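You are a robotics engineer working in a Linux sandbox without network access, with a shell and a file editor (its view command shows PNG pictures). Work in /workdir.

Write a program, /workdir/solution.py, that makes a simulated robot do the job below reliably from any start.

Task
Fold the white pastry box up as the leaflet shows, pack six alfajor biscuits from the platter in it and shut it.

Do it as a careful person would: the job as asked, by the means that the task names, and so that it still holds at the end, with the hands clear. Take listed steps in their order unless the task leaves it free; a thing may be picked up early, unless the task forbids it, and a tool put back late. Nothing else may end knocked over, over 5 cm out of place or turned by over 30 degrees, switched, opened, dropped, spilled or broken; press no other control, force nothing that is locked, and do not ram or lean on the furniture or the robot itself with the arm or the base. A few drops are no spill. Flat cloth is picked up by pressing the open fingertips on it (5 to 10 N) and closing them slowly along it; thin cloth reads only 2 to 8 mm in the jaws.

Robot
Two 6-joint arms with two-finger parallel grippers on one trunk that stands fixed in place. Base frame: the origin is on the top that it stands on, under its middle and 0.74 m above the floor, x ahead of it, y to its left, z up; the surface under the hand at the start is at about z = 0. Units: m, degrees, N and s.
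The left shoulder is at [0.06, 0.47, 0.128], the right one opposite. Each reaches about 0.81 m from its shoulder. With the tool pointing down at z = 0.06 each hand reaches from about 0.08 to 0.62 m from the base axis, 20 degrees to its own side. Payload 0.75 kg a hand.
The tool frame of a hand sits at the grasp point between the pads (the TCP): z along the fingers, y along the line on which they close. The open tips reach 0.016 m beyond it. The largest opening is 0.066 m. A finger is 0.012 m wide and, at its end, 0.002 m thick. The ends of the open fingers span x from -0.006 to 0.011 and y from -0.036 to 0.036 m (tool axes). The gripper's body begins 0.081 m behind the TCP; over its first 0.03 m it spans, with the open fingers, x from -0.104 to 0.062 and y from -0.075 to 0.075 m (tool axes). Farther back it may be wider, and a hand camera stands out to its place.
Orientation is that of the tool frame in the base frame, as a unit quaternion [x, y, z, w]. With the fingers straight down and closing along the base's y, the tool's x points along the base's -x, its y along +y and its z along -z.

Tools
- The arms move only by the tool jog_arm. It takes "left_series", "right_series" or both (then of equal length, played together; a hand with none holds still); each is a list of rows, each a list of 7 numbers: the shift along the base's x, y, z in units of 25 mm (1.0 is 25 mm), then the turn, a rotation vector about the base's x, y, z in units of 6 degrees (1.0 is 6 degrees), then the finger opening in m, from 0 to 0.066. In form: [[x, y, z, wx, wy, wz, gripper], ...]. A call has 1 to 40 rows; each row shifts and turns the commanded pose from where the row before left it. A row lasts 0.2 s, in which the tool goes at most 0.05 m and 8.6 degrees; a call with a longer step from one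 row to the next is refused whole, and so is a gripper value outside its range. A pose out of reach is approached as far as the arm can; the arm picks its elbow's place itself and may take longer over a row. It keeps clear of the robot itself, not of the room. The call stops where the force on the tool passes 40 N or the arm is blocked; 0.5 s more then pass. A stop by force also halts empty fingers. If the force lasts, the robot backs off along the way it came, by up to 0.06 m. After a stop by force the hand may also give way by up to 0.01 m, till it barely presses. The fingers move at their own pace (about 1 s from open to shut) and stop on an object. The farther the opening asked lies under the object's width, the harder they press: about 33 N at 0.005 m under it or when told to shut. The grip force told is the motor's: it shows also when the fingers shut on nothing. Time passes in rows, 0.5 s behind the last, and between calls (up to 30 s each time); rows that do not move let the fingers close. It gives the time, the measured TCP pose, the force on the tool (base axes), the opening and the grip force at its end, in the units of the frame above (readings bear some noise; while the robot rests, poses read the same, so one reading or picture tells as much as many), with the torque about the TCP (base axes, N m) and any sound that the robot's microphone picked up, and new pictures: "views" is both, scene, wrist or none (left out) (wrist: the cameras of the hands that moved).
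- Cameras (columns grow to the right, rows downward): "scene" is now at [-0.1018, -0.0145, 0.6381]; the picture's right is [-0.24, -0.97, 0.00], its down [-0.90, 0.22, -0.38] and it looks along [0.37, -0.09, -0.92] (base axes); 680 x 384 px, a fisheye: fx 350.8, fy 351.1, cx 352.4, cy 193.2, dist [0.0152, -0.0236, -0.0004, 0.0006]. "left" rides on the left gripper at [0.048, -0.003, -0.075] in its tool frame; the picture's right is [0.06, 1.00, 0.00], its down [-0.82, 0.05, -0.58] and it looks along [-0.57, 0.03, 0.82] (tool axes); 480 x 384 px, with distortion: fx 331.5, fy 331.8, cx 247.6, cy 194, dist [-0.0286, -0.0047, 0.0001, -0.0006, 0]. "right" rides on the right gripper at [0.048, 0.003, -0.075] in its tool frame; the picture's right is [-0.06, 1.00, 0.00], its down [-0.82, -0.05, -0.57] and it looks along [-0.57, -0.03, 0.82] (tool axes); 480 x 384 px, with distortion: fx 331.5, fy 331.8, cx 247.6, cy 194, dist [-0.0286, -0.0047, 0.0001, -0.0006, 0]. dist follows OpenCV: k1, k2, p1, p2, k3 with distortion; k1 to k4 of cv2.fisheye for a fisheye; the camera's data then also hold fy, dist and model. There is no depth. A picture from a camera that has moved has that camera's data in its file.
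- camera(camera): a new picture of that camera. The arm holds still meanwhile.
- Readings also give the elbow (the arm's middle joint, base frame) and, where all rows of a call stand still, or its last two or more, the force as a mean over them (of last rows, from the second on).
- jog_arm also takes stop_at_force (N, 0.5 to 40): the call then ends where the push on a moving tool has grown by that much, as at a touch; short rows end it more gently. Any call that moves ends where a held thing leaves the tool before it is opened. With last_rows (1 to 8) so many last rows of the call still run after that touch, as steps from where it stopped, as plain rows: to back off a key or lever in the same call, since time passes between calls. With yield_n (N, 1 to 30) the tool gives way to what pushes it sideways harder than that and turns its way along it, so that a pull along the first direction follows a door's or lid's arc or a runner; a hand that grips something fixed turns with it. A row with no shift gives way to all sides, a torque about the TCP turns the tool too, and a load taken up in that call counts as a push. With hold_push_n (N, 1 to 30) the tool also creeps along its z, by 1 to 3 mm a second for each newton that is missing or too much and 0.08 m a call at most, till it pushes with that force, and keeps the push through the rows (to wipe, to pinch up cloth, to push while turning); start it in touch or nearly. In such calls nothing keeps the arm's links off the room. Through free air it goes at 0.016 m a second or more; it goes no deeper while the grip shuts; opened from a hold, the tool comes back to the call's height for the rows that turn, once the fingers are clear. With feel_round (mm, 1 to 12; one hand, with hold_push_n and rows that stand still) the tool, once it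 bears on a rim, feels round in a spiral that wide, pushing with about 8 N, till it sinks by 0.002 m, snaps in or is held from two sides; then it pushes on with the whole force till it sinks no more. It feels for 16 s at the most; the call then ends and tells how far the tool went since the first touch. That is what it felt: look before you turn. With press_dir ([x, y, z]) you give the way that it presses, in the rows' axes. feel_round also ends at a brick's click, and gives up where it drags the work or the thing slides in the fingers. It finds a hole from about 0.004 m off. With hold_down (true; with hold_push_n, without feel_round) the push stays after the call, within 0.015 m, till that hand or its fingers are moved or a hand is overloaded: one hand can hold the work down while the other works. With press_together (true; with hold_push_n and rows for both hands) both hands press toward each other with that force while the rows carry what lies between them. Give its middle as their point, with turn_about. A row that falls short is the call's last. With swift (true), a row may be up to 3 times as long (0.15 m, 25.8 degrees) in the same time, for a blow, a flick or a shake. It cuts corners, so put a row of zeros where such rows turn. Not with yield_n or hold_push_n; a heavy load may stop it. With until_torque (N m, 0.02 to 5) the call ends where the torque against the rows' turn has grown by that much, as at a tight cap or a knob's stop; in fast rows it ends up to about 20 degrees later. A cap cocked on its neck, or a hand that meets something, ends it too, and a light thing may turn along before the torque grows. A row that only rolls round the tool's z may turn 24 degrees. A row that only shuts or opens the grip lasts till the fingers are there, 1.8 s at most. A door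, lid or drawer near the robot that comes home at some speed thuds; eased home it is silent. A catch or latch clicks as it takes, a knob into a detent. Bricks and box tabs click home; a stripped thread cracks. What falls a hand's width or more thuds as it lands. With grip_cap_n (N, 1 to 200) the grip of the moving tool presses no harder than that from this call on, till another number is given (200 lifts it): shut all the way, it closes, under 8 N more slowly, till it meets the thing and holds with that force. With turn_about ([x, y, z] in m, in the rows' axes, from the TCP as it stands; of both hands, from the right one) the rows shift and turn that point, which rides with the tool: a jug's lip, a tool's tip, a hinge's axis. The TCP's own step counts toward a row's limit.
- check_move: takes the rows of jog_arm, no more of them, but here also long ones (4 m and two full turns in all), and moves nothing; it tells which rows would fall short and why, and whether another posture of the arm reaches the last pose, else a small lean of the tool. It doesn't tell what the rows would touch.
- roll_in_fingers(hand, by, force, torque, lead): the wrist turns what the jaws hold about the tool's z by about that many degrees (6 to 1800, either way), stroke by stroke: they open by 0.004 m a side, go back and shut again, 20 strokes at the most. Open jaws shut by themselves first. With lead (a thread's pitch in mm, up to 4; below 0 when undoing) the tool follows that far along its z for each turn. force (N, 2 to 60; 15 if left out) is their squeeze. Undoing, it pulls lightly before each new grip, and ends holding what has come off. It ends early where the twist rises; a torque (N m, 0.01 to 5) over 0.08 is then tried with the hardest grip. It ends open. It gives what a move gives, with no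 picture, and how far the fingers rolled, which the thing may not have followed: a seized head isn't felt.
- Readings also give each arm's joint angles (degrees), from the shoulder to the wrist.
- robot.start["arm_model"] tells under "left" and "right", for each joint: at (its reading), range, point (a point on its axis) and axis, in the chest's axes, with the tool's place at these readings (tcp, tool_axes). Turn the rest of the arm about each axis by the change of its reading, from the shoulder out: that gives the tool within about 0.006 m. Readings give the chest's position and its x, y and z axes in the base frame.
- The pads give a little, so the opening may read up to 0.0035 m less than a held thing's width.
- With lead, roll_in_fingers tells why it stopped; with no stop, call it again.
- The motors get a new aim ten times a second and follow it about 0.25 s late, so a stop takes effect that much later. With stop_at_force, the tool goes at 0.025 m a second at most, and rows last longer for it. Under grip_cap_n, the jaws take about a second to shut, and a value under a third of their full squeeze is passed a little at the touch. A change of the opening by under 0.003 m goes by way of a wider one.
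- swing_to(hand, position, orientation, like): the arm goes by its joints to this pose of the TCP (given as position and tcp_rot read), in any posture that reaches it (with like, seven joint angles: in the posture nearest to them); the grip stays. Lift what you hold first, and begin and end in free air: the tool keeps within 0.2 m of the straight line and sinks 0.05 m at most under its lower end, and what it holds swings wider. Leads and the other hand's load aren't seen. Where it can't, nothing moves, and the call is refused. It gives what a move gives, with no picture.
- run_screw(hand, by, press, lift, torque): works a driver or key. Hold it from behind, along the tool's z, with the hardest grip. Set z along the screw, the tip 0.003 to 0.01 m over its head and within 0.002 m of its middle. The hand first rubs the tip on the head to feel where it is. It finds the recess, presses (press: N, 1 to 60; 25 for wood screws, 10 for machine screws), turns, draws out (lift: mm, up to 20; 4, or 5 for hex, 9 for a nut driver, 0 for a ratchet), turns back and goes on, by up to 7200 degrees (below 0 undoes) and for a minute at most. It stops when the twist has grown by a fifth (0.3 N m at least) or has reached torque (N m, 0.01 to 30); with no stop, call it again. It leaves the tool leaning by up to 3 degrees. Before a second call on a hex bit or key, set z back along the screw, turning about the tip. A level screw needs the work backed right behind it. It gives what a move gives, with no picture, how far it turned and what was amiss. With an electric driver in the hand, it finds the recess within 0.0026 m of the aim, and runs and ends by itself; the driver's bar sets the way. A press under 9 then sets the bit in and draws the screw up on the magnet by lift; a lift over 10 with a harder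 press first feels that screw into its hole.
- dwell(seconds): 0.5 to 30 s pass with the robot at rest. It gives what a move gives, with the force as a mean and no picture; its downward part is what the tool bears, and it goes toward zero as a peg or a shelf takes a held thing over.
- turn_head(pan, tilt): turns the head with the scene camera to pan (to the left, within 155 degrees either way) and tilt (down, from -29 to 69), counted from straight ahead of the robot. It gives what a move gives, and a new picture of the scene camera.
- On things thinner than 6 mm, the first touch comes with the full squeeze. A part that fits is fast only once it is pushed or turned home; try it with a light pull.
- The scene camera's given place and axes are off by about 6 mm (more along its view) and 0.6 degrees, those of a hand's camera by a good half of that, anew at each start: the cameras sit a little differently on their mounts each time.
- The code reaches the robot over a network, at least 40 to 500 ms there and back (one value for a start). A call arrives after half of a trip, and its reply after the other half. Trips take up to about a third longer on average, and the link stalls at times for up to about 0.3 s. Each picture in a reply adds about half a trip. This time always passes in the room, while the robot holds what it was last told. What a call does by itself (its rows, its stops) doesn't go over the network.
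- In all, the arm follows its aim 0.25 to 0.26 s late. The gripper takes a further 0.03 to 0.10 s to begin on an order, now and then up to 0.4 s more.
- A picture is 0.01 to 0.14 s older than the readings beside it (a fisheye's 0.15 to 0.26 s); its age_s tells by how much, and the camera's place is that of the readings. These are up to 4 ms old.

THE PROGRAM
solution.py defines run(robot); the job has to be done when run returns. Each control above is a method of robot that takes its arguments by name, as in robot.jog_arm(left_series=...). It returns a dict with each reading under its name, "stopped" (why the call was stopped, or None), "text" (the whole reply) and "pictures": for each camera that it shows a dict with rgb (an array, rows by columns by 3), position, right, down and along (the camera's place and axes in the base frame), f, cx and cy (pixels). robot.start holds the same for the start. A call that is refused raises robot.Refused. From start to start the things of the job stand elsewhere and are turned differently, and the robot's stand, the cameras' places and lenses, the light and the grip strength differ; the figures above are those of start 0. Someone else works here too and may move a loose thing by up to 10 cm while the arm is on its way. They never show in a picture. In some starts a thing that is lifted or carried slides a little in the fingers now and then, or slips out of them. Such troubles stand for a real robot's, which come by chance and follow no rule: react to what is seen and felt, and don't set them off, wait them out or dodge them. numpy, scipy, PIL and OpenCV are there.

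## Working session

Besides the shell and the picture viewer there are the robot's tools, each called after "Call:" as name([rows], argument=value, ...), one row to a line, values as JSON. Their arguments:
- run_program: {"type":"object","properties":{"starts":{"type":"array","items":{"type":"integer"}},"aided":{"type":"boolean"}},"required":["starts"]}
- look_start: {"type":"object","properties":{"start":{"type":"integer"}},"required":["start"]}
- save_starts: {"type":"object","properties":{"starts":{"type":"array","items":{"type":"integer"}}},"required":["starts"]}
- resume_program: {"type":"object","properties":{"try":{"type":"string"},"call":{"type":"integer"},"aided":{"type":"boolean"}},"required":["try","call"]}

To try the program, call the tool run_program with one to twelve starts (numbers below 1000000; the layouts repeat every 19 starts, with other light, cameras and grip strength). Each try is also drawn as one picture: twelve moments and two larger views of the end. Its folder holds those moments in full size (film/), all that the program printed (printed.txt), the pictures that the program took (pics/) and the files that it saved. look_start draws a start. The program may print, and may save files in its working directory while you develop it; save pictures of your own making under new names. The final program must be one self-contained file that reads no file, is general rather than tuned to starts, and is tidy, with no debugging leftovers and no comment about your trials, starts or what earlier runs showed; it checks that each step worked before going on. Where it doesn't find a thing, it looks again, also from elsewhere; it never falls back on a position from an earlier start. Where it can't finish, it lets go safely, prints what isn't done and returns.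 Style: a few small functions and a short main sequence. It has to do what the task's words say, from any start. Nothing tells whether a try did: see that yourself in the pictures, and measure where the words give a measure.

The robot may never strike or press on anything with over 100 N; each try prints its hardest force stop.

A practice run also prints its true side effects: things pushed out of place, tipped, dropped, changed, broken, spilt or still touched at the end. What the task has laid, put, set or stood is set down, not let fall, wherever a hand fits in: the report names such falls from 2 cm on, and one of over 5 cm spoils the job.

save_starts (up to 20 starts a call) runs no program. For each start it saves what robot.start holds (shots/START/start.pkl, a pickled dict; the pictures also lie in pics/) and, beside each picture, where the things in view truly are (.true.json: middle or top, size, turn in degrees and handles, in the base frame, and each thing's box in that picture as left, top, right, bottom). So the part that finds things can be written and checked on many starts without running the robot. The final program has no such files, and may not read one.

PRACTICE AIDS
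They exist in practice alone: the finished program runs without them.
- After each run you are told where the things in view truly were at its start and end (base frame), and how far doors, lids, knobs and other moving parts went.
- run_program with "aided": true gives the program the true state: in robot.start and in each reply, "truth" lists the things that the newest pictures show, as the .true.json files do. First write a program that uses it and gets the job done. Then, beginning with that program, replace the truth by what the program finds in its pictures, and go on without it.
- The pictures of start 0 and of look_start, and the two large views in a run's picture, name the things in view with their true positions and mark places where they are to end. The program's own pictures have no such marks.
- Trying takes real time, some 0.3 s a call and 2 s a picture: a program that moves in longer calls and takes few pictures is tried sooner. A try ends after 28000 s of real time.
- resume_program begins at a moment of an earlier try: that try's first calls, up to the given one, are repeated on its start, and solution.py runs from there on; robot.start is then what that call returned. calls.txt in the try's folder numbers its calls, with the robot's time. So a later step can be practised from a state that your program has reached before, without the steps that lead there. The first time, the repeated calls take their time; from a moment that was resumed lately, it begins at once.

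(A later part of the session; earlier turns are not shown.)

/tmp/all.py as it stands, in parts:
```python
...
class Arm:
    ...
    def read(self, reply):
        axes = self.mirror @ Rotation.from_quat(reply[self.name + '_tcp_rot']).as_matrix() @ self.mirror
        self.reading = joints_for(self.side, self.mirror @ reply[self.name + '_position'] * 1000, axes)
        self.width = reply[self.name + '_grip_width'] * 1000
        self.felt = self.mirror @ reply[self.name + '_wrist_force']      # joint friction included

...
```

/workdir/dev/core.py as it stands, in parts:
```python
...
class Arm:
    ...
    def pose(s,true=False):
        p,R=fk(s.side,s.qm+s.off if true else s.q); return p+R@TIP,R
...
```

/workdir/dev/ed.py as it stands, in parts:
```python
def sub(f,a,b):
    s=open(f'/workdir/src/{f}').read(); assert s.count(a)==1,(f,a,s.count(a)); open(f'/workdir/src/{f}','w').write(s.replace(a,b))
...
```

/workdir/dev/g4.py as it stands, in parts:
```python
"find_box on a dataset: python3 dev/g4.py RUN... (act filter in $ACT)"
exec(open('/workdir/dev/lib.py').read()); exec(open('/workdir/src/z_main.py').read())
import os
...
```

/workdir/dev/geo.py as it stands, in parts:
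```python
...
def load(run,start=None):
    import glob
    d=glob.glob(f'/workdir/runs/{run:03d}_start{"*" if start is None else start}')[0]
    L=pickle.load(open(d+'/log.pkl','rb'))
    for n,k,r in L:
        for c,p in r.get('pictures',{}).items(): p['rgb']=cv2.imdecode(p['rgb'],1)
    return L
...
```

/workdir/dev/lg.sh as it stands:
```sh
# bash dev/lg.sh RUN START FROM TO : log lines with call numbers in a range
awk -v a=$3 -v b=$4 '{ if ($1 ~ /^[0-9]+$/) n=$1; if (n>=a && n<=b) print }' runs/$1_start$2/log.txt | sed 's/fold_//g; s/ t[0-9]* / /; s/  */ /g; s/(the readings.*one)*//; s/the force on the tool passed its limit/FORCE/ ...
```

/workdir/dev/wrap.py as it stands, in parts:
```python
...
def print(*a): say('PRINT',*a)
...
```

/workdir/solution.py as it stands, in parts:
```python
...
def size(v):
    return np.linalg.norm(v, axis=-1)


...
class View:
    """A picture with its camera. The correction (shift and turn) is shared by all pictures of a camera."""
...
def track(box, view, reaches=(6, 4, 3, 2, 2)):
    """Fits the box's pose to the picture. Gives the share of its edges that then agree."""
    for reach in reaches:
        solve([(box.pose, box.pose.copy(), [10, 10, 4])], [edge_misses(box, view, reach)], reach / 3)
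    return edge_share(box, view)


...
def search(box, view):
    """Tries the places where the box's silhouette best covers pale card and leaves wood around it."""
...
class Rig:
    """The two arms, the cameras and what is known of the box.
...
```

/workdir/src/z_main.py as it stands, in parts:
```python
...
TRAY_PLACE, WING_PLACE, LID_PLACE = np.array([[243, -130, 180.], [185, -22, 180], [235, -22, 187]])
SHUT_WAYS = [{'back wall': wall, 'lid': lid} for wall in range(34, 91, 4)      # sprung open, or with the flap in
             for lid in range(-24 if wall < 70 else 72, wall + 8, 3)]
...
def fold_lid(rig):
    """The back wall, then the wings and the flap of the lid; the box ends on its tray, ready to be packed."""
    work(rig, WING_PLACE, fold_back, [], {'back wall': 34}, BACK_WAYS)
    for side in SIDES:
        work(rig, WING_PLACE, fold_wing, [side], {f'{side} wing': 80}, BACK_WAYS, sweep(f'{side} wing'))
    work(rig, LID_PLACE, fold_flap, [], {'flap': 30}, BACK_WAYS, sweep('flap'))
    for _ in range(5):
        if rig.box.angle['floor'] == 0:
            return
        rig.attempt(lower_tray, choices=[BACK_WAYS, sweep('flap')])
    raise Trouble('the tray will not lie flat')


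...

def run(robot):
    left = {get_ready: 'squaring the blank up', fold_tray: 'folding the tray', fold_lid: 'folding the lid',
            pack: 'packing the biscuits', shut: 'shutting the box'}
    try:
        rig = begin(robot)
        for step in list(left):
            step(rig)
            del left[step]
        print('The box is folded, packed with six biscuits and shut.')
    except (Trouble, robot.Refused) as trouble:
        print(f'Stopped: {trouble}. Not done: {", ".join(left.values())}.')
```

```bash
cd /workdir; bash dev/lg.sh 068 28 0 300 150 | grep -v 'peel\|bend\|seen' | grep -v '\(lift\|park\).*| *$' | sed 's/ e([^)]*)//g'
```

```text
2 box (186 -23 180) moved (0.7 -1.1 -0.2) err (0.7 1.2 -0.2) share 0.69
## half_back 0
3 half_back>hold>over K(185 -195 10) f(2 1 5) g40 | 
4 half_back>hold K(185 -195 3) f(3 -1 31) g40 | 
5 half_back>hold K(185 -195 3) f(0 -5 27) g40 | 
6 half_back>over F(186 58 32) f(1 0 3) g40 | 
7 half_back F(186 -53 135) f(-4 12 8) g40 | T=63 BW=63
8 half_back F(186 43 100) f(3 -9 -2) g40 | T=22 BW=22
9 lift F(186 43 100) f(4 -9 -3) g40 K(185 -195 72) f(1 2 -8) g40 | T=0 BW=23
11 box (186 -22 180) moved (0.0 1.1 -0.0) err (-0.3 1.2 -1.1) share 0.66 BW 24/23 Fl 0/0 L -2/0
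## back 0
12 back>hold>over K(185 -186 60) f(0 0 5) g40 | NBE=87 FBE=87
13 back>hold K(185 -194 3) f(0 0 33) g40 | T=21 BW=21
14 back>hold K(185 -194 3) f(-3 -4 23) g40 | 
15 back>over F(186 33 89) f(2 -2 5) g40 | 
16 back F(185 -129 137) f(-1 13 9) g40 | T=93 BW=91 FBE=94 L=2
17 back F(186 10 132) f(3 -9 -1) g40 | T=36 BW=36 L=0
18 lift F(186 10 132) f(4 -10 -0) g40 K(185 -194 72) f(0 1 -7) g40 | FBE=88
20 box (185 -22 180) moved (-1.2 0.3 0.4) err (-1.5 1.7 0.2) share 0.58 BW 38/36 Fl 38/36 L 0/-0
## lower_tray 0
21 _tray>grip_far_side>over K(275 -69 50) f(1 1 5) g40 | 
22 lower_tray>grip_far_side K(275 -69 50) f(3 3 7) g2 | B(184 -23 180)
23 lower_tray K(275 -43 28) f(-5 -14 3) g2 | T=1 BW=35 B(185 -19 180)
24 er_tray>release_far_side K(275 -43 28) f(-3 -8 0) g30 | T=0 BW=34
25 _far_side>clear_lid>over K(275 -81 200) f(6 11 2) g40 | 
28 box (185 -18 180) moved (0.6 3.5 -0.6) err (0.1 1.0 -0.4) share 0.62 BW 36/34 Fl 0/0 L -2/-0
## wing far 0
29 wing>hold>over F(164 -164 84) f(1 -3 4) g24 | 
30 wing>hold F(164 -183 3) f(2 -9 18) g24 | T=32 BW=32 B(186 -20 180)
31 wing>hold F(164 -183 3) f(3 -13 27) g24 | 
44 box (184 -19 180) moved (-1.4 -0.6 0.7) err (-2.3 1.7 0.3) share 0.56 BW 34/32 Fl 34/32 L 0/-0 FWg 90/92
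## wing near 0
45 wing>hold>over F(205 -184 10) f(-4 14 2) g24 | 
46 wing>hold F(205 -184 3) f(2 -4 21) g24 | 
47 wing>hold F(205 -184 3) f(2 -4 24) g24 | 
60 box (184 -19 180) moved (-0.1 -0.6 0.0) err (-2.3 1.1 0.3) share 0.50 BW 34/32 Fl 34/32 L 0/-0 NWg 54/90
## wing near 1
61 wing>hold>over F(205 -184 10) f(-4 15 2) g24 | 
62 wing>hold F(205 -184 3) f(6 -16 19) g24 | 
63 wing>hold F(205 -184 3) f(6 -20 23) g24 | 
69 lift F(205 -184 72) f(0 2 -6) g24 K(88 -225 72) f(-1 1 -7) g0 | NWg=95 B(184 -19 180)
71 box (184 -20 180) moved (0.6 -0.7 -0.0) err (0.2 -0.7 -0.2) share 0.57 BW 32/32 Fl 32/32 L 0/0 NWg 96/95
## lower_tray 1
72 _tray>grip_far_side>over K(274 -63 48) f(1 1 4) g40 | 
73 lower_tray>grip_far_side K(274 -63 48) f(-3 -2 3) g2 | 
74 lower_tray K(274 -42 28) f(-5 -13 2) g2 | FS=90 T=0 B(185 -18 180)
75 er_tray>release_far_side K(274 -42 28) f(-6 -11 -0) g30 | 
76 _far_side>clear_lid>over K(275 -80 200) f(6 11 4) g39 | 
79 box (184 -18 180) moved (0.2 2.5 -0.2) err (-0.5 0.7 0.1) share 0.62 BW 34/32 Fl 0/0 L -2/-0
## carry 0
80 _far_side>clear_lid>over K(275 -77 200) f(-5 -10 -5) g39 | 
81 carry>grip_far_side>over K(275 -39 28) f(1 2 4) g39 | 
82 _box>carry>grip_far_side K(275 -39 28) f(0 0 6) g2 | B(183 -19 180)
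83 bring_box>carry K(327 -33 29) f(-6 -8 2) g2 | B(232 -24 187)
84 x>carry>release_far_side K(327 -33 29) f(-4 -6 0) g30 | 
85 _far_side>clear_lid>over K(332 -71 200) f(8 11 4) g40 | 
88 box (232 -22 188) moved (-2.7 -0.5 0.6) err (-0.1 1.4 0.3) share 0.65 BW 30/32 Fl 0/0 L -2/-0
## flap 0
89 flap>hold>over F(251 -165 66) f(2 -4 3) g0 | 
90 flap>hold F(253 -176 3) f(-1 6 16) g0 | T=31 BW=31
91 flap>hold F(253 -176 3) f(6 -13 28) g0 | 
102 lift F(253 -176 72) f(0 1 -5) g0 K(267 -285 72) f(0 2 -7) g0 | F=48
104 box (231 -25 188) moved (-0.9 -2.2 -0.1) err (-0.4 -0.7 -0.2) share 0.62 BW 30/31 Fl 30/31 L 0/0 F 51/48
## lower_tray 0
105 _tray>grip_far_side>over K(326 -54 47) f(0 2 6) g40 | B(233 -24 187)
106 lower_tray>grip_far_side K(326 -54 47) f(2 2 5) g2 | B(232 -24 188)
107 lower_tray K(323 -35 28) f(-6 -11 -1) g2 | T=1 B(232 -21 187)
108 er_tray>release_far_side K(323 -35 28) f(-4 -6 1) g30 | T=0
109 _far_side>clear_lid>over K(328 -72 200) f(7 9 1) g40 | 
112 box (231 -20 187) moved (-0.4 4.5 -0.3) err (-0.7 0.7 -0.1) share 0.61 BW 32/31 Fl 0/0 L -2/-0 F 51/48
## shut_lid 0
113 shut>shut_lid>over F(223 39 65) f(2 0 3) g44 | 
114 shut>shut_lid F(223 39 57) f(0 -2 19) g44 | 
115 >shut_lid>swing_lid>over K(262 -268 135) f(1 0 4) g0 | T=1
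116 shut>shut_lid>swing_lid K(264 -284 80) f(1 1 4) g0 | 
117 shut>shut_lid>swing_lid K(252 -184 57) f(-6 -5 3) g66 | BW=48 L=1
118 shut>shut_lid>swing_lid K(248 -158 71) f(0 -2 -7) g66 | BW=60 FBE=88
119 shut>shut_lid>swing_lid K(245 -129 82) f(2 -2 -7) g66 | NBE=88 BW=75 FBE=89 L=3
120 shut>shut_lid>swing_lid K(241 -103 86) f(-4 -7 1) g66 | NBE=90 T=2 BW=88 FBE=90 L=4
121 shut>shut_lid>swing_lid K(239 -85 83) f(-4 -10 2) g66 | BW=90 L=20
122 shut>shut_lid>swing_lid K(238 -74 78) f(-5 -9 3) g66 | T=1 L=37
123 shut>shut_lid>swing_lid K(237 -68 71) f(-5 -10 2) g66 | L=50
124 shut>shut_lid>swing_lid K(236 -64 64) f(-2 -6 4) g66 | L=57
125 shut>shut_lid F(223 45 135) f(-3 8 -0) g44 | T=0
126 shut>shut_lid F(222 47 113) f(1 -1 4) g44 K(236 -64 64) f(-3 -5 2) g66 | F=50
127 shut>shut_lid F(223 42 103) f(-3 6 4) g44 K(236 -64 64) f(-4 -5 2) g66 | L=58 F=66
128 shut>shut_lid F(224 35 97) f(-2 10 3) g44 K(236 -64 64) f(-4 -6 2) g66 | F=81
129 shut>shut_lid F(225 30 91) f(-3 12 2) g44 K(236 -63 63) f(-4 -11 2) g66 | NBE=89 BW=88 FBE=89 L=63 F=90
130 shut>shut_lid F(224 31 80) f(0 2 3) g44 K(236 -61 61) f(-3 -12 3) g66 | NBE=90 FBE=90 L=67 F=99
131 shut>shut_lid F(224 33 70) f(0 3 3) g44 K(236 -60 58) f(-4 -13 3) g66 | BW=90 L=70 F=108
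132 shut>shut_lid F(224 34 62) f(0 2 2) g44 K(236 -58 56) f(-4 -13 6) g66 | L=74 F=107
133 shut>shut_lid F(221 59 74) f(3 -8 -4) g44 | L=77 F=98
134 shut>shut_lid K(236 -57 53) f(-3 -10 2) g66 | BW=89 L=87 F=92
135 shut>shut_lid K(236 -56 50) f(-2 -10 2) g66 | BW=90 L=92 F=88
136 shut>shut_lid K(235 -56 47) f(-4 -13 8) g66 | NBE=92 FBE=91 L=93
137 shut>shut_lid K(235 -56 47) f(0 -3 -4) g66 | NBE=90 FBE=90 L=94 F=86
140 box (230 -16 187) moved (-1.1 4.7 -0.1) err (0.4 0.5 -0.8) share 0.63 BW 86/90 L 75/94 F 78/86
## press_lid 0
141 shut>press_lid>over F(226 14 100) f(1 -2 4) g44 | NS=90
142 shut>press_lid F(225 19 50) f(1 -6 14) g44 | BW=88 FBE=89 L=95
143 shut>press_lid F(225 19 62) f(0 1 -6) g44 | FBE=90
146 box (230 -16 187) moved (0.3 -0.1 -0.1) err (0.4 0.2 -1.2) share 0.59 BW 86/88 L 75/95 F 78/84
PRINT done
```

```bash
cd /workdir; cat > /tmp/t5.py <<'EOF'
exec(open('dev/ed.py').read())
sub('z_main.py',"{'back wall': 34}","{'back wall': 32}")
sub('z_main.py',"range(34, 91, 4)","range(30, 91, 4)")
sub('z_main.py','''def run(robot):
''','''def run(robot):
    """Each action ends with the hands empty and clear of the box, so the job can be left after any of them."""
''')
EOF
python3 /tmp/t5.py; export OMP_NUM_THREADS=1; bash dev/mk2.sh; python3 dev/fake2.py 1020 1025 1008 1012 | cut -c1-200 | grep -v 'survey\|ear n\|front:\|lower_tray: K front wall'; cat src/*.py > /tmp/all.py; awk 'length>120{print NR": "length}' /tmp/all.py; python3 - <<'EOF'
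import ast,re,collections
s=open('/tmp/all.py').read(); t=ast.parse(s); words=collections.Counter(re.findall(r'\w+',s))
names=[n.name for n in ast.walk(t) if isinstance(n,(ast.FunctionDef,ast.ClassDef))]+[x.id for n in t.body if isinstance(n,ast.Assign) for x in ast.walk(n) if isinstance(x,ast.Name) and isinstance(x.ctx,ast.Store)]
print('unused',[n for n in names if words[n]<2])
for f in ast.walk(t):
    if isinstance(f,ast.FunctionDef):
        st={x.id for x in ast.walk(f) if isinstance(x,ast.Name) and isinstance(x.ctx,ast.Store)}|{a.arg for a in f.args.args}; ld={x.id for x in ast.walk(f) if isinstance(x,ast.Name) and isinstance(x.ctx,ast.Load)}
        if st-ld-{'_','self'}: print(f.name,st-ld)
EOF
diff <(cat /tmp/src_base/*.py) /tmp/all.py | grep '^>' | cut -c3- | head -130
```

```text
== start 1020 time 808 calls 363
PRINT The box is folded, packed with six biscuits and shut.
   drag: K leaflet -4@20
   wing far: F near side 9@228, K leaflet 10@247, hands 10@250
   wing near: F far side 9@256, hands 3@281
   flap: F wall top 9@290, F inner wall 9@290, F reach 12@316
   shut_lid: F q5 15@330
== start 1025 time 822 calls 369
PRINT The box is folded, packed with six biscuits and shut.
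   drag: K leaflet 7@20
   side far: K leaflet 12@89
   wing far: F near side 9@234, K leaflet 11@253, hands 10@256
   wing near: F far side 9@262, hands 4@287
   flap: F wall top 9@296, F inner wall 9@296
== start 1008 time 865 calls 385
PRINT The box is folded, packed with six biscuits and shut.
   wing far: F near side 9@250, hands 10@272
   wing near: F far side 9@278, hands 4@303
   flap: F wall top 9@312, F inner wall 9@312
== start 1012 time 87 calls 55
PRINT drag: the place is out of reach
PRINT drag: the place is out of reach
PRINT drag: the place is out of reach
PRINT drag: the place is out of reach
PRINT drag: the place is out of reach
PRINT drag: the place is out of reach
PRINT drag: the place is out of reach
PRINT drag: the place is out of reach
PRINT drag: the place is out of reach
PRINT Stopped: the box does not slide to the working place. Not done: squaring the blank up, folding the tray, folding the lid, packing the biscuits, shutting the box.
unused ['run']
HEEL = HINGES['back wall'][0]

# With its back wall folded, the box rests either on its lid, the tray tipped up, or on its tray.
BACK_WAYS = [{'back wall': wall, 'floor': floor, 'lid': lid}
             for wall in range(0, 56, 2) for floor, lid in ((wall, 0), (0, -2))]
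    """Where the box lies and how far each of its creases is folded.

    The floor's angle tells how far the tray is tipped up about its back edge, its heel.
    """
    def tipped(self, tilt, *point):
        """Where a point of the tray is when the tray is tipped up by so many degrees, and the turn that does it."""
        rotation, heel = turn(np.radians(-tilt) * self.axes[:, 0]), self.at(HEEL)
        return heel + rotation @ (self.at(*point) - heel), rotation

        middle, rotation = self.tipped(self.angle['floor'], 0, 0, 0)
        frames = {'floor': (rotation @ self.axes, middle)}
        ways = UP, UP
        if arm is self.front and self.box.angle['floor'] > 0:      # over a tipped tray, leaning as the fingers do
            height, ways = 155, (UP - start_axes[:, 2] / 2, UP - axes[:, 2] / 2)
        ends = [p + way / way[2] * max(0, height - p[2]) for p, way in zip((start, place), ways)]
    """The nearest pose with this yaw in which the box, its tray flat, keeps off the platter and the far limit."""
    axes, middle = box.frames()['floor']
    reach = ((box.rims()[0] - middle) @ axes @ yawed(pose[2]).T).max(0)
def on_far_side(box, tilt=0, lift=0, force=0, rows=1):
    """The aim that grips the far side, with the tray tipped up by so many degrees; it leans clear of the lid."""
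    place, rotation = box.tipped(tilt, -90, 22, 28)
    axes = rotation @ box.tool((0, -1), 22 - .75 * box.angle['back wall'], (1, 0), (0, 1))
    return Aim(place + lift * UP, axes, 0, -force * UP, rows)


def clear_lid(rig):
    """If the lid is up, takes the back hand high over the far side, on its way past the lid."""
    box = rig.box
    if box.angle['back wall'] > box.angle['floor']:
        rig.over(rig.back, box.at(-90, 60, 200), box.tool((0, -1), 22, (1, 0), (0, 1)), 40)


def grip_far_side(rig):
    aim = on_far_side(rig.box, rig.box.angle['floor'], rows=6)
    clear_lid(rig)
    rig.over(rig.back, aim.place, aim.axes, 40, height=72 + rig.box.angle['floor'])
    rig.go(rig.back, aim)


def release_far_side(rig):
    rig.go(rig.back, Aim(opening=30, rows=4))
    clear_lid(rig)
    box, tilt = rig.box, rig.box.angle['floor']
    grip_far_side(rig)
    start = on_far_side(box, tilt, lift=4, rows=2)
    rig.go(rig.back, start, on_far_side(box, tilt, lift=4, rows=4), on_far_side(box, tilt, lift=1, rows=2),
           step=12, swing=3)
    release_far_side(rig)
            rig.attempt(carry, clear_of(edge, box, goal), choices=[BACK_WAYS] * (box.angle['back wall'] > 0))
    """Presses the box on the table at a spot of it, till the arm reads about this force.
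    Pressing on a lid that is up rocks the box over onto it."""
    box, rise = rig.box, rig.box.angle['back wall'] - rig.box.angle['floor']
    arc = [box.tipped(-angle, *spot, CARD)[0] for angle in np.arange(0, rise + 1, 7)[::-1]]
    rig.over(arm, arc[0] + (7 + rise / 2) * UP, axes, opening, height=68 + 2 * rise)
    box.angle.update(floor=box.angle['back wall'], lid=0)
    rig.go(arm, *[Aim(place, rows=2) for place in arc], Aim(force=-(force - 11) * UP))
    tilt = 11 + 2 * rig.effort
    rig.go(back, on_far_side(box, tilt, lift=tilt, rows=5))
    grip_far_side(rig)
    release_far_side(rig)
def fold_back(rig):
    """Folds the back wall square by tipping the tray up on its heel while the lid is held flat.
    The tray comes about half way back, and the lid stays on the table."""
    def at(tilt, push=0, gap=0, rows=1):
        place, rotation = box.tipped(tilt, 0, -68, 32)
        axes, inward = box.tool((0, 1), 42 - tilt / 7, (1, 0), (0, 1)), rotation @ box.axes[:, 1]
        return Aim(place - (gap + 5.75 * abs(inward @ axes[:, 0])) * inward, axes, 40, push * inward, rows)
    box, arm, push = rig.box, rig.front, 10 + 2 * rig.effort
    hold(rig, rig.back, (0, 172), box.tool((0, -1), 20, (1, 0), (0, 1)), opening=40)
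    start = box.angle['floor']
    rig.over(arm, *at(start, gap=9)[:3])
    box.angle.update({'back wall': 42, 'floor': 42})
    rig.go(arm, at(start, rows=2), at(start, push, rows=2), *[at(a, push) for a in np.linspace(start, 94, 20)])
    rig.go(arm, *[at(a, push / 2) for a in range(88, 43, -4)], at(42, rows=2), at(42, gap=25))


def lower_tray(rig):
    """Sets the tipped tray down on the table, which raises the lid."""
    box = rig.box
    grip_far_side(rig)
    rig.go(rig.back, *[on_far_side(box, tilt) for tilt in np.linspace(box.angle['floor'], 0, 12)], Aim(rows=2))
    box.angle.update(floor=0, lid=-2)
    release_far_side(rig)
def lid_point(wall, lid, length=122.5):
    """The point (y, z) so far along the lid, for these angles of the back wall and the lid."""
    return HEEL[1:] + 50 * heading(wall) + length * heading(wall + lid)
    rig.over(arm, box.at(0, 250, 135), upright(box, 30), 0, height=135)
    rig.go(arm, Aim(box.at(0, 266, 80), upright(box, 53)))
SHUT_WAYS = [{'back wall': wall, 'lid': lid} for wall in range(30, 91, 4)      # sprung open, or with the flap in
    """The back wall, then the wings and the flap of the lid; the box ends on its tray, ready to be packed."""
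    work(rig, WING_PLACE, fold_back, [], {'back wall': 32}, BACK_WAYS)
        work(rig, WING_PLACE, fold_wing, [side], {f'{side} wing': 80}, BACK_WAYS, sweep(f'{side} wing'))
    work(rig, LID_PLACE, fold_flap, [], {'flap': 30}, BACK_WAYS, sweep('flap'))
    for _ in range(5):
        if rig.box.angle['floor'] == 0:
            return
        rig.attempt(lower_tray, choices=[BACK_WAYS, sweep('flap')])
    raise Trouble('the tray will not lie flat')
    """Each action ends with the hands empty and clear of the box, so the job can be left after any of them."""
```

```bash
cd /workdir; grep -m2 ' box (' /tmp/log.txt | cut -c1-120; python3 - <<'EOF'
import json,glob
for f in glob.glob('shots/1012/pics/*scene*.true.json'):
    T=json.load(open(f)); T=T if isinstance(T,list) else T.get('things',T)
    print([(x['name'],x.get('centre'),x.get('turn',x.get('yaw'))) for x in T if x['name'] in('white pastry box','platter')])
EOF
python3 -c "
from PIL import Image
import glob
a=Image.open(glob.glob('shots/1012/pics/*scene.png')[0]).convert('RGB'); b=Image.open(sorted(glob.glob('runs/066_start100/pics/*scene.png'))[2]).convert('RGB')
im=Image.new('RGB',(1360,384)); im.paste(a,(0,0)); im.paste(b,(680,0)); im.save('view/a.png')"
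```

```text
2    box (534 228 154) moved (334.2 227.7 154.0) err (0.0 0.0 0.0) share 1.00
4    box (534 -228 26) moved (0.0 0.0 0.0) err (0.0 0.0 0.0) share 1.00
[('white pastry box', [0.212, -0.137, 0.002], 97.0), ('platter', [0.172, 0.163, 0.006], 66.0)]
```

View /workdir/view/a.png

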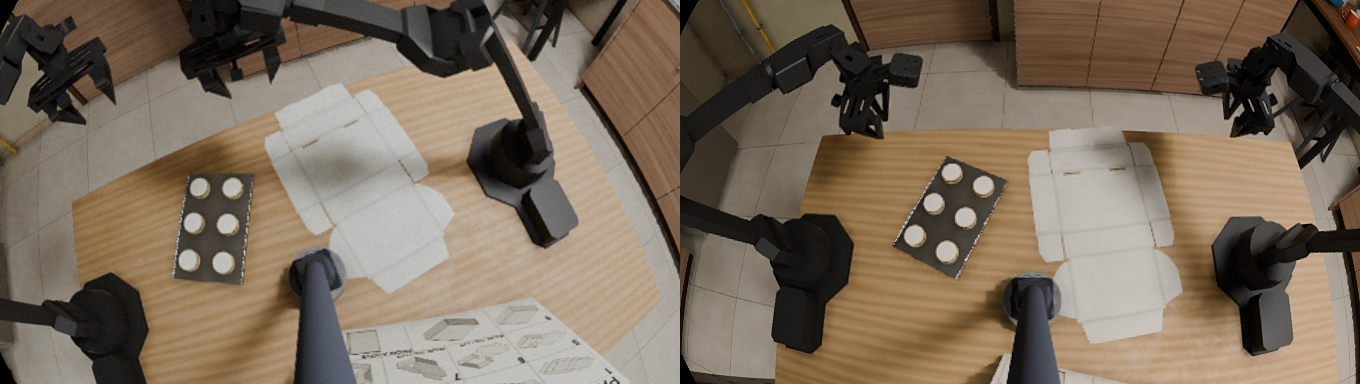

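```bash
cd /workdir; cat > /tmp/v2.py <<'EOF'
exec(open('/workdir/dev/lib.py').read())
import json,os
from multiprocessing import Pool
def one(s):
    st=pickle.load(open(f'/workdir/shots/{s}/start.pkl','rb')); rig=Rig(None,st); v=View(st['pictures']['scene'],rig.mirror,rig.head,rig.arms)
    T=json.load(open(glob.glob(f'/workdir/shots/{s}/pics/*scene*.true.json')[0])); T=T if isinstance(T,list) else T.get('things',T)
    t=[x for x in T if x['name']=='white pastry box']; b=rig.box; search(b,v); sh=track(b,v,(4,3,2,2))
    return s,round(float(size(b.pose[:2]-np.array(t[0]['centre'][:2])*1000))) if t else None,round(float(sh),2)
print(Pool(4).map(one,range(1007,1027)))
EOF
OMP_NUM_THREADS=1 python3 /tmp/v2.py; cat src/*.py > solution.py; python3 -m py_compile solution.py; rm -rf /tmp/src_order; cp -r src /tmp/src_order; md5sum solution.py
```

```text
[(1007, 6, 0.85), (1008, 9, 0.46), (1009, 9, 0.89), (1010, 7, 0.89), (1011, 6, 0.96), (1012, 7, 0.81), (1013, 12, 0.68), (1014, 12, 0.86), (1015, 8, 0.89), (1016, 3, 0.64), (1017, 20, 0.92), (1018, 9, 0.75), (1019, 6, 0.83), (1020, 13, 0.4), (1021, 8, 0.5), (1022, 10, 0.87), (1023, 6, 0.58), (1024, 6, 0.72), (1025, 14, 0.94), (1026, 14, 0.59)]
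3a6f28dc632eff3eb39416fc75a8338c  solution.py
```

Call:
run_program(starts=[110,111,112,113,114,115,116,117,118,119,126,127], aided=false)

```text
start 110: the program ran to its end; ended at 971 s after 381 calls; force stops 0; side effects: none; picture: runs/069_start110/film.png
truly, at the start (base frame, m): white pastry box middle [0.237, -0.077, 0.002], turned -177.0 degrees; alfajor biscuit middle [0.142, 0.279, 0.017], turned -115.0 degrees; white pastry box inside top [0.237, -0.079, 0.003], turned -177.0 degrees; alfajor biscuit middle [0.291, 0.267, 0.017], turned 45.0 degrees; alfajor biscuit middle [0.211, 0.199, 0.017], turned 95.0 degrees; alfajor biscuit middle [0.285, 0.193, 0.017], turned -5.0 degrees; alfajor biscuit middle [0.136, 0.205, 0.017], turned -165.0 degrees; alfajor biscuit middle [0.217, 0.273, 0.017], turned 145.0 degrees; white pastry box lid flap middle [0.249, -0.337, 0.002], turned to 0.0 degrees (shut 90.0, open 0.0); white pastry box left lid wing middle [0.348, -0.254, 0.002], turned to 0.0 degrees (shut 90.0, open 0.0); white pastry box lid middle [0.245, -0.256, 0.002], turned to -0.0 degrees (shut 90.0, open 0.0); platter middle [0.214, 0.236, 0.006], turned 85.0 degrees; white pastry box left back ear middle [0.355, -0.164, 0.002], turned to 0.0 degrees (shut 90.0, open 0.0); white pastry box right lid wing middle [0.142, -0.263, 0.002], turned to 0.0 degrees (shut 90.0, open 0.0); white pastry box back wall middle [0.241, -0.169, 0.002], turned to -0.0 degrees (shut 90.0, open 0.0); white pastry box right back ear middle [0.127, -0.174, 0.002], turned to 0.0 degrees (shut 90.0, open 0.0)
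truly, at the end (base frame, m): white pastry box middle [0.238, -0.012, 0.002], turned -175.0 degrees; alfajor biscuit middle [0.292, -0.032, 0.012], turned 0.0 degrees; white pastry box inside top [0.239, -0.014, 0.003], turned -175.0 degrees; alfajor biscuit middle [0.184, -0.039, 0.012], turned 103.0 degrees; alfajor biscuit middle [0.289, 0.02, 0.012], turned -160.0 degrees; alfajor biscuit middle [0.183, 0.009, 0.012], turned 50.0 degrees; alfajor biscuit middle [0.239, -0.038, 0.012], turned -179.0 degrees; alfajor biscuit middle [0.236, 0.011, 0.012], turned -90.0 degrees; platter middle [0.214, 0.236, 0.006], turned 85.0 degrees; white pastry box wall top middle [0.233, 0.051, 0.052], turned to 82.0 degrees (shut 90.0, open 0.0); white pastry box front wall middle [0.233, 0.055, 0.027], turned to 89.5 degrees (shut 90.0, open 0.0); white pastry box inner wall middle [0.233, 0.048, 0.028], turned to 97.1 degrees (shut 90.0, open 0.0); white pastry box left side middle [0.327, -0.004, 0.027], turned to 89.7 degrees (shut 90.0, open 0.0); white pastry box left lid wing middle [0.323, -0.01, 0.029], turned to 91.1 degrees (shut 90.0, open 0.0); white pastry box lid middle [0.239, -0.019, 0.048], turned to 95.1 degrees (shut 90.0, open 0.0); white pastry box back wall middle [0.244, -0.079, 0.027], turned to 88.0 degrees (shut 90.0, open 0.0)
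truly, parts that move: white pastry box lid flap turns from 90 (shut) to 0 (open) degrees: 0 at the start, 0 to 111.3 on the way, 84.6 at the end; white pastry box left lid wing turns from 90 (shut) to 0 (open) degrees: 0 at the start, 0 to 172 on the way, 91.1 at the end; white pastry box lid turns from 90 (shut) to 0 (open) degrees: -0 at the start, -0.1 to 95.1 on the way, 95.1 at the end; white pastry box left back ear turns from 90 (shut) to 0 (open) degrees: 0 at the start, -48.7 to 172 on the way, 89.5 at the end; white pastry box right lid wing turns from 90 (shut) to 0 (open) degrees: 0 at the start, 0 to 172 on the way, 90.3 at the end; white pastry box back wall turns from 90 (shut) to 0 (open) degrees: -0 at the start, -0.1 to 90.8 on the way, 88 at the end; white pastry box right back ear turns from 90 (shut) to 0 (open) degrees: 0 at the start, -54.1 to 172 on the way, 89.5 at the end; white pastry box inner wall turns from 90 (shut) to 0 (open) degrees: -0 at the start, -0 to 107.2 on the way, 97.1 at the end
The box is folded, packed with six biscuits and shut.

start 111: the program ran to its end; ended at 938 s after 369 calls; force stops 1, the hardest at 43 N; side effects: none; picture: runs/069_start111/film.png
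truly, at the start (base frame, m): white pastry box middle [0.237, -0.117, 0.002], turned 83.0 degrees; alfajor biscuit middle [0.339, 0.098, 0.017], turned -2.0 degrees; white pastry box inside top [0.235, -0.116, 0.003], turned 83.0 degrees; alfajor biscuit middle [0.342, 0.172, 0.017], turned 48.0 degrees; alfajor biscuit middle [0.189, 0.104, 0.017], turned -162.0 degrees; alfajor biscuit middle [0.192, 0.178, 0.017], turned -112.0 degrees; alfajor biscuit middle [0.267, 0.175, 0.017], turned 148.0 degrees; alfajor biscuit middle [0.264, 0.101, 0.017], turned 98.0 degrees; white pastry box right front ear middle [0.343, -0.014, 0.002], turned to -0.0 degrees (shut 90.0, open 0.0); white pastry box front wall middle [0.328, -0.128, 0.002], turned to -0.0 degrees (shut 90.0, open 0.0); white pastry box wall top middle [0.356, -0.131, 0.002], turned to -0.0 degrees (shut 90.0, open 0.0); white pastry box inner wall middle [0.384, -0.134, 0.002], turned to -0.0 degrees (shut 90.0, open 0.0); white pastry box right side middle [0.251, -0.003, 0.002], turned to -0.0 degrees (shut 90.0, open 0.0); white pastry box left front ear middle [0.315, -0.241, 0.002], turned to -0.0 degrees (shut 90.0, open 0.0); platter middle [0.266, 0.138, 0.006], turned 88.0 degrees; white pastry box right back ear middle [0.16, 0.008, 0.002], turned to 0.0 degrees (shut 90.0, open 0.0)
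truly, at the end (base frame, m): white pastry box middle [0.224, -0.029, 0.002], turned -174.0 degrees; alfajor biscuit middle [0.28, -0.049, 0.012], turned 105.0 degrees; white pastry box inside top [0.224, -0.031, 0.003], turned -174.0 degrees; alfajor biscuit middle [0.174, -0.058, 0.012], turned -159.0 degrees; alfajor biscuit middle [0.275, 0.002, 0.012], turned 4.0 degrees; alfajor biscuit middle [0.171, -0.009, 0.012], turned 151.0 degrees; alfajor biscuit middle [0.228, -0.056, 0.012], turned -76.0 degrees; alfajor biscuit middle [0.224, -0.006, 0.012], turned 78.0 degrees; platter middle [0.266, 0.138, 0.006], turned 88.0 degrees; white pastry box wall top middle [0.217, 0.034, 0.052], turned to 81.1 degrees (shut 90.0, open 0.0); white pastry box front wall middle [0.217, 0.037, 0.027], turned to 89.5 degrees (shut 90.0, open 0.0); white pastry box inner wall middle [0.218, 0.03, 0.028], turned to 98.0 degrees (shut 90.0, open 0.0); white pastry box lid flap middle [0.218, 0.026, 0.024], turned to 85.4 degrees (shut 90.0, open 0.0); white pastry box back wall middle [0.231, -0.096, 0.027], turned to 88.6 degrees (shut 90.0, open 0.0); white pastry box left back ear middle [0.291, -0.086, 0.027], turned to 89.5 degrees (shut 90.0, open 0.0); white pastry box right back ear middle [0.17, -0.099, 0.027], turned to 89.5 degrees (shut 90.0, open 0.0)
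truly, parts that move: white pastry box right front ear turns from 90 (shut) to 0 (open) degrees: -0 at the start, -65.6 to 169.3 on the way, 89.6 at the end; white pastry box front wall turns from 90 (shut) to 0 (open) degrees: -0 at the start, -0.1 to 91.2 on the way, 89.5 at the end; white pastry box wall top turns from 90 (shut) to 0 (open) degrees: -0 at the start, -0.1 to 98.3 on the way, 81.1 at the end; white pastry box inner wall turns from 90 (shut) to 0 (open) degrees: -0 at the start, -0 to 107.4 on the way, 98 at the end; white pastry box right side turns from 90 (shut) to 0 (open) degrees: -0 at the start, -0 to 157.9 on the way, 89.7 at the end; white pastry box left front ear turns from 90 (shut) to 0 (open) degrees: -0 at the start, -45.6 to 170 on the way, 89.6 at the end; white pastry box right back ear turns from 90 (shut) to 0 (open) degrees: 0 at the start, -65.5 to 172 on the way, 89.5 at the end; white pastry box left side turns from 90 (shut) to 0 (open) degrees: -0 at the start, -0.1 to 152 on the way, 89.7 at the end
fold wing: stopped in row 15 (right hand): the force on the tool passed its limit at 43 N (the readings are from after the stop); the commanded pose is now the measured one
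The box is folded, packed with six biscuits and shut.

start 112: the program ran to its end; ended at 937 s after 362 calls; force stops 0; side effects: none; picture: runs/069_start112/film.png
truly, at the start (base frame, m): white pastry box middle [0.284, -0.103, 0.002], turned 66.0 degrees; alfajor biscuit middle [0.268, 0.125, 0.017], turned 89.0 degrees; white pastry box inside top [0.282, -0.102, 0.003], turned 66.0 degrees; alfajor biscuit middle [0.356, 0.183, 0.017], turned 39.0 degrees; alfajor biscuit middle [0.209, 0.212, 0.017], turned -121.0 degrees; alfajor biscuit middle [0.342, 0.11, 0.017], turned -11.0 degrees; alfajor biscuit middle [0.283, 0.198, 0.017], turned 139.0 degrees; alfajor biscuit middle [0.195, 0.14, 0.017], turned -171.0 degrees; white pastry box right side middle [0.331, 0.001, 0.002], turned to -0.0 degrees (shut 90.0, open 0.0); white pastry box right back ear middle [0.247, 0.038, 0.002], turned to 0.0 degrees (shut 90.0, open 0.0); white pastry box back wall middle [0.2, -0.065, 0.002], turned to -0.0 degrees (shut 90.0, open 0.0); white pastry box right front ear middle [0.415, -0.037, 0.002], turned to -0.0 degrees (shut 90.0, open 0.0); white pastry box front wall middle [0.368, -0.141, 0.002], turned to -0.0 degrees (shut 90.0, open 0.0); white pastry box right lid wing middle [0.161, 0.065, 0.002], turned to 0.0 degrees (shut 90.0, open 0.0); platter middle [0.275, 0.161, 0.006], turned 79.0 degrees; white pastry box wall top middle [0.393, -0.152, 0.002], turned to -0.0 degrees (shut 90.0, open 0.0)
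truly, at the end (base frame, m): white pastry box middle [0.231, -0.013, 0.002], turned -174.0 degrees; alfajor biscuit middle [0.286, -0.031, 0.012], turned 94.0 degrees; white pastry box inside top [0.231, -0.015, 0.003], turned -174.0 degrees; alfajor biscuit middle [0.181, -0.042, 0.012], turned -164.0 degrees; alfajor biscuit middle [0.281, 0.023, 0.012], turned -4.0 degrees; alfajor biscuit middle [0.176, 0.007, 0.012], turned 146.0 degrees; alfajor biscuit middle [0.233, -0.039, 0.012], turned -86.0 degrees; alfajor biscuit middle [0.229, 0.012, 0.012], turned 69.0 degrees; platter middle [0.275, 0.161, 0.006], turned 79.0 degrees; white pastry box wall top middle [0.225, 0.05, 0.052], turned to 80.5 degrees (shut 90.0, open 0.0); white pastry box front wall middle [0.224, 0.053, 0.027], turned to 89.5 degrees (shut 90.0, open 0.0); white pastry box inner wall middle [0.225, 0.046, 0.028], turned to 98.6 degrees (shut 90.0, open 0.0); white pastry box right front ear middle [0.165, 0.044, 0.027], turned to 89.6 degrees (shut 90.0, open 0.0); white pastry box left side middle [0.32, -0.004, 0.027], turned to 89.8 degrees (shut 90.0, open 0.0); white pastry box left lid wing middle [0.315, -0.009, 0.029], turned to 91.0 degrees (shut 90.0, open 0.0); white pastry box back wall middle [0.238, -0.08, 0.027], turned to 87.8 degrees (shut 90.0, open 0.0)
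truly, parts that move: white pastry box right side turns from 90 (shut) to 0 (open) degrees: -0 at the start, -0 to 153.3 on the way, 88.7 at the end; white pastry box right back ear turns from 90 (shut) to 0 (open) degrees: 0 at the start, -49.9 to 172 on the way, 89.6 at the end; white pastry box back wall turns from 90 (shut) to 0 (open) degrees: -0 at the start, -0.5 to 91 on the way, 87.8 at the end; white pastry box right front ear turns from 90 (shut) to 0 (open) degrees: -0 at the start, -49.9 to 168.6 on the way, 89.6 at the end; white pastry box front wall turns from 90 (shut) to 0 (open) degrees: -0 at the start, -0.1 to 91.3 on the way, 89.5 at the end; white pastry box right lid wing turns from 90 (shut) to 0 (open) degrees: 0 at the start, 0 to 172 on the way, 91.4 at the end; white pastry box wall top turns from 90 (shut) to 0 (open) degrees: -0 at the start, -0.2 to 97.8 on the way, 80.5 at the end; white pastry box left front ear turns from 90 (shut) to 0 (open) degrees: -0 at the start, -50.5 to 167.8 on the way, 85.9 at the end
The box is folded, packed with six biscuits and shut.

start 113: the program ran to its end; ended at 968 s after 370 calls; force stops 0; side effects: none; picture: runs/069_start113/film.png
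truly, at the start (base frame, m): white pastry box middle [0.145, 0.112, 0.002], turned -91.0 degrees; alfajor biscuit middle [0.14, -0.201, 0.017], turned -37.0 degrees; white pastry box inside top [0.147, 0.112, 0.003], turned -91.0 degrees; alfajor biscuit middle [0.223, -0.138, 0.017], turned 13.0 degrees; alfajor biscuit middle [0.149, -0.128, 0.017], turned -87.0 degrees; alfajor biscuit middle [0.075, -0.118, 0.017], turned 173.0 degrees; alfajor biscuit middle [0.214, -0.211, 0.017], turned 63.0 degrees; alfajor biscuit middle [0.065, -0.192, 0.017], turned -137.0 degrees; white pastry box right lid wing middle [0.324, 0.005, 0.002], turned to 0.0 degrees (shut 90.0, open 0.0); white pastry box right back ear middle [0.233, -0.004, 0.002], turned to 0.0 degrees (shut 90.0, open 0.0); white pastry box lid middle [0.323, 0.108, 0.002], turned to -0.0 degrees (shut 90.0, open 0.0); white pastry box back wall middle [0.237, 0.11, 0.002], turned to -0.0 degrees (shut 90.0, open 0.0); white pastry box right side middle [0.142, -0.002, 0.002], turned to -0.0 degrees (shut 90.0, open 0.0); white pastry box lid flap middle [0.405, 0.106, 0.002], turned to 0.0 degrees (shut 90.0, open 0.0); pastry box leaflet middle [0.552, -0.037, 0.133], turned -81.0 degrees; platter middle [0.144, -0.165, 0.006], turned -97.0 degrees
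truly, at the end (base frame, m): white pastry box middle [0.226, 0.014, 0.002], turned -7.0 degrees; platter middle [0.144, -0.165, 0.006], turned -97.0 degrees; white pastry box wall top middle [0.219, -0.049, 0.052], turned to 81.1 degrees (shut 90.0, open 0.0); white pastry box front wall middle [0.219, -0.052, 0.027], turned to 89.5 degrees (shut 90.0, open 0.0); white pastry box inner wall middle [0.219, -0.045, 0.028], turned to 98.0 degrees (shut 90.0, open 0.0); white pastry box right side middle [0.315, 0.004, 0.027], turned to 89.6 degrees (shut 90.0, open 0.0); white pastry box right lid wing middle [0.31, 0.008, 0.029], turned to 91.2 degrees (shut 90.0, open 0.0); white pastry box lid middle [0.227, 0.02, 0.048], turned to 93.8 degrees (shut 90.0, open 0.0); white pastry box back wall middle [0.234, 0.081, 0.027], turned to 89.3 degrees (shut 90.0, open 0.0); white pastry box right back ear middle [0.295, 0.07, 0.027], turned to 89.5 degrees (shut 90.0, open 0.0); white pastry box left back ear middle [0.173, 0.084, 0.027], turned to 89.5 degrees (shut 90.0, open 0.0); white pastry box left lid wing middle [0.143, 0.028, 0.029], turned to 90.5 degrees (shut 90.0, open 0.0); white pastry box left side middle [0.138, 0.025, 0.027], turned to 89.6 degrees (shut 90.0, open 0.0); pastry box leaflet middle [0.552, -0.037, 0.133], turned -81.0 degrees
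truly, parts that move: white pastry box right lid wing turns from 90 (shut) to 0 (open) degrees: 0 at the start, 0 to 172 on the way, 91.2 at the end; white pastry box right back ear turns from 90 (shut) to 0 (open) degrees: 0 at the start, -51.6 to 170.2 on the way, 89.5 at the end; white pastry box lid turns from 90 (shut) to 0 (open) degrees: -0 at the start, -0.1 to 93.8 on the way, 93.8 at the end; white pastry box back wall turns from 90 (shut) to 0 (open) degrees: -0 at the start, -0.6 to 90.9 on the way, 89.3 at the end; white pastry box right side turns from 90 (shut) to 0 (open) degrees: -0 at the start, -0 to 153.8 on the way, 89.6 at the end; white pastry box lid flap turns from 90 (shut) to 0 (open) degrees: 0 at the start, 0 to 109.2 on the way, 88.1 at the end; white pastry box left back ear turns from 90 (shut) to 0 (open) degrees: 0 at the start, -62.1 to 172 on the way, 89.5 at the end; white pastry box left lid wing turns from 90 (shut) to 0 (open) degrees: 0 at the start, 0 to 172 on the way, 90.5 at the end
The box is folded, packed with six biscuits and shut.

start 114: the program ran to its end; ended at 913 s after 370 calls; force stops 0; side effects: none; picture: runs/069_start114/film.png
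truly, at the start (base frame, m): white pastry box middle [0.152, -0.103, 0.002], turned 86.0 degrees; alfajor biscuit middle [0.182, 0.134, 0.017], turned 107.0 degrees; white pastry box inside top [0.15, -0.102, 0.003], turned 86.0 degrees; alfajor biscuit middle [0.098, 0.199, 0.017], turned -103.0 degrees; alfajor biscuit middle [0.107, 0.125, 0.017], turned -153.0 degrees; alfajor biscuit middle [0.247, 0.217, 0.017], turned 57.0 degrees; alfajor biscuit middle [0.256, 0.143, 0.017], turned 7.0 degrees; alfajor biscuit middle [0.173, 0.208, 0.017], turned 157.0 degrees; white pastry box right front ear middle [0.252, 0.004, 0.002], turned to -0.0 degrees (shut 90.0, open 0.0); white pastry box wall top middle [0.271, -0.112, 0.002], turned to -0.0 degrees (shut 90.0, open 0.0); white pastry box inner wall middle [0.299, -0.114, 0.002], turned to -0.0 degrees (shut 90.0, open 0.0); white pastry box front wall middle [0.243, -0.109, 0.002], turned to -0.0 degrees (shut 90.0, open 0.0); white pastry box right side middle [0.16, 0.011, 0.002], turned to -0.0 degrees (shut 90.0, open 0.0); white pastry box left front ear middle [0.235, -0.223, 0.002], turned to -0.0 degrees (shut 90.0, open 0.0); platter middle [0.177, 0.171, 0.006], turned 97.0 degrees; white pastry box right back ear middle [0.069, 0.018, 0.002], turned to 0.0 degrees (shut 90.0, open 0.0)
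truly, at the end (base frame, m): white pastry box middle [0.239, -0.011, 0.002], turned -173.0 degrees; alfajor biscuit middle [0.294, -0.03, 0.012], turned 14.0 degrees; white pastry box inside top [0.239, -0.012, 0.003], turned -173.0 degrees; alfajor biscuit middle [0.188, -0.043, 0.012], turned 111.0 degrees; alfajor biscuit middle [0.288, 0.022, 0.012], turned -146.0 degrees; alfajor biscuit middle [0.184, 0.004, 0.012], turned 62.0 degrees; alfajor biscuit middle [0.242, -0.039, 0.012], turned -167.0 degrees; alfajor biscuit middle [0.238, 0.012, 0.012], turned -73.0 degrees; platter middle [0.177, 0.171, 0.006], turned 97.0 degrees; white pastry box wall top middle [0.232, 0.053, 0.052], turned to 81.0 degrees (shut 90.0, open 0.0); white pastry box front wall middle [0.231, 0.056, 0.027], turned to 89.5 degrees (shut 90.0, open 0.0); white pastry box inner wall middle [0.232, 0.049, 0.028], turned to 98.1 degrees (shut 90.0, open 0.0); white pastry box right front ear middle [0.172, 0.046, 0.027], turned to 89.6 degrees (shut 90.0, open 0.0); white pastry box left side middle [0.327, 0.0, 0.027], turned to 89.7 degrees (shut 90.0, open 0.0); white pastry box lid middle [0.24, -0.017, 0.048], turned to 94.7 degrees (shut 90.0, open 0.0); white pastry box back wall middle [0.247, -0.077, 0.027], turned to 88.4 degrees (shut 90.0, open 0.0)
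truly, parts that move: white pastry box right front ear turns from 90 (shut) to 0 (open) degrees: -0 at the start, -58.2 to 168.1 on the way, 89.6 at the end; white pastry box wall top turns from 90 (shut) to 0 (open) degrees: -0 at the start, -0.2 to 98 on the way, 81 at the end; white pastry box inner wall turns from 90 (shut) to 0 (open) degrees: -0 at the start, -0 to 109.6 on the way, 98.1 at the end; white pastry box front wall turns from 90 (shut) to 0 (open) degrees: -0 at the start, -0.1 to 91.2 on the way, 89.5 at the end; white pastry box right side turns from 90 (shut) to 0 (open) degrees: -0 at the start, -0.1 to 155.6 on the way, 89.7 at the end; white pastry box left front ear turns from 90 (shut) to 0 (open) degrees: -0 at the start, -56.1 to 164.3 on the way, 83.7 at the end; white pastry box right back ear turns from 90 (shut) to 0 (open) degrees: 0 at the start, -58.2 to 172 on the way, 89.6 at the end; white pastry box left side turns from 90 (shut) to 0 (open) degrees: -0 at the start, -0.1 to 155 on the way, 89.7 at the end
fill beds: the biscuit is not in the fingers
The box is folded, packed with six biscuits and shut.

start 115: the program ran to its end; ended at 992 s after 400 calls; force stops 1, the hardest at 40 N; side effects: none; picture: runs/069_start115/film.png
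truly, at the start (base frame, m): white pastry box middle [0.249, -0.073, 0.002], turned -173.0 degrees; alfajor biscuit middle [0.264, 0.237, 0.017], turned 57.0 degrees; white pastry box inside top [0.249, -0.074, 0.003], turned -173.0 degrees; alfajor biscuit middle [0.124, 0.145, 0.017], turned -153.0 degrees; alfajor biscuit middle [0.273, 0.164, 0.017], turned 7.0 degrees; alfajor biscuit middle [0.115, 0.219, 0.017], turned -103.0 degrees; alfajor biscuit middle [0.199, 0.154, 0.017], turned 107.0 degrees; alfajor biscuit middle [0.189, 0.228, 0.017], turned 157.0 degrees; white pastry box lid flap middle [0.28, -0.331, 0.002], turned to 0.0 degrees (shut 90.0, open 0.0); white pastry box left lid wing middle [0.373, -0.24, 0.002], turned to 0.0 degrees (shut 90.0, open 0.0); white pastry box lid middle [0.27, -0.25, 0.002], turned to -0.0 degrees (shut 90.0, open 0.0); platter middle [0.194, 0.191, 0.006], turned 97.0 degrees; white pastry box right lid wing middle [0.168, -0.265, 0.002], turned to 0.0 degrees (shut 90.0, open 0.0); white pastry box left back ear middle [0.373, -0.149, 0.002], turned to 0.0 degrees (shut 90.0, open 0.0); white pastry box back wall middle [0.26, -0.164, 0.002], turned to -0.0 degrees (shut 90.0, open 0.0); white pastry box inner wall middle [0.231, 0.074, 0.002], turned to -0.0 degrees (shut 90.0, open 0.0)
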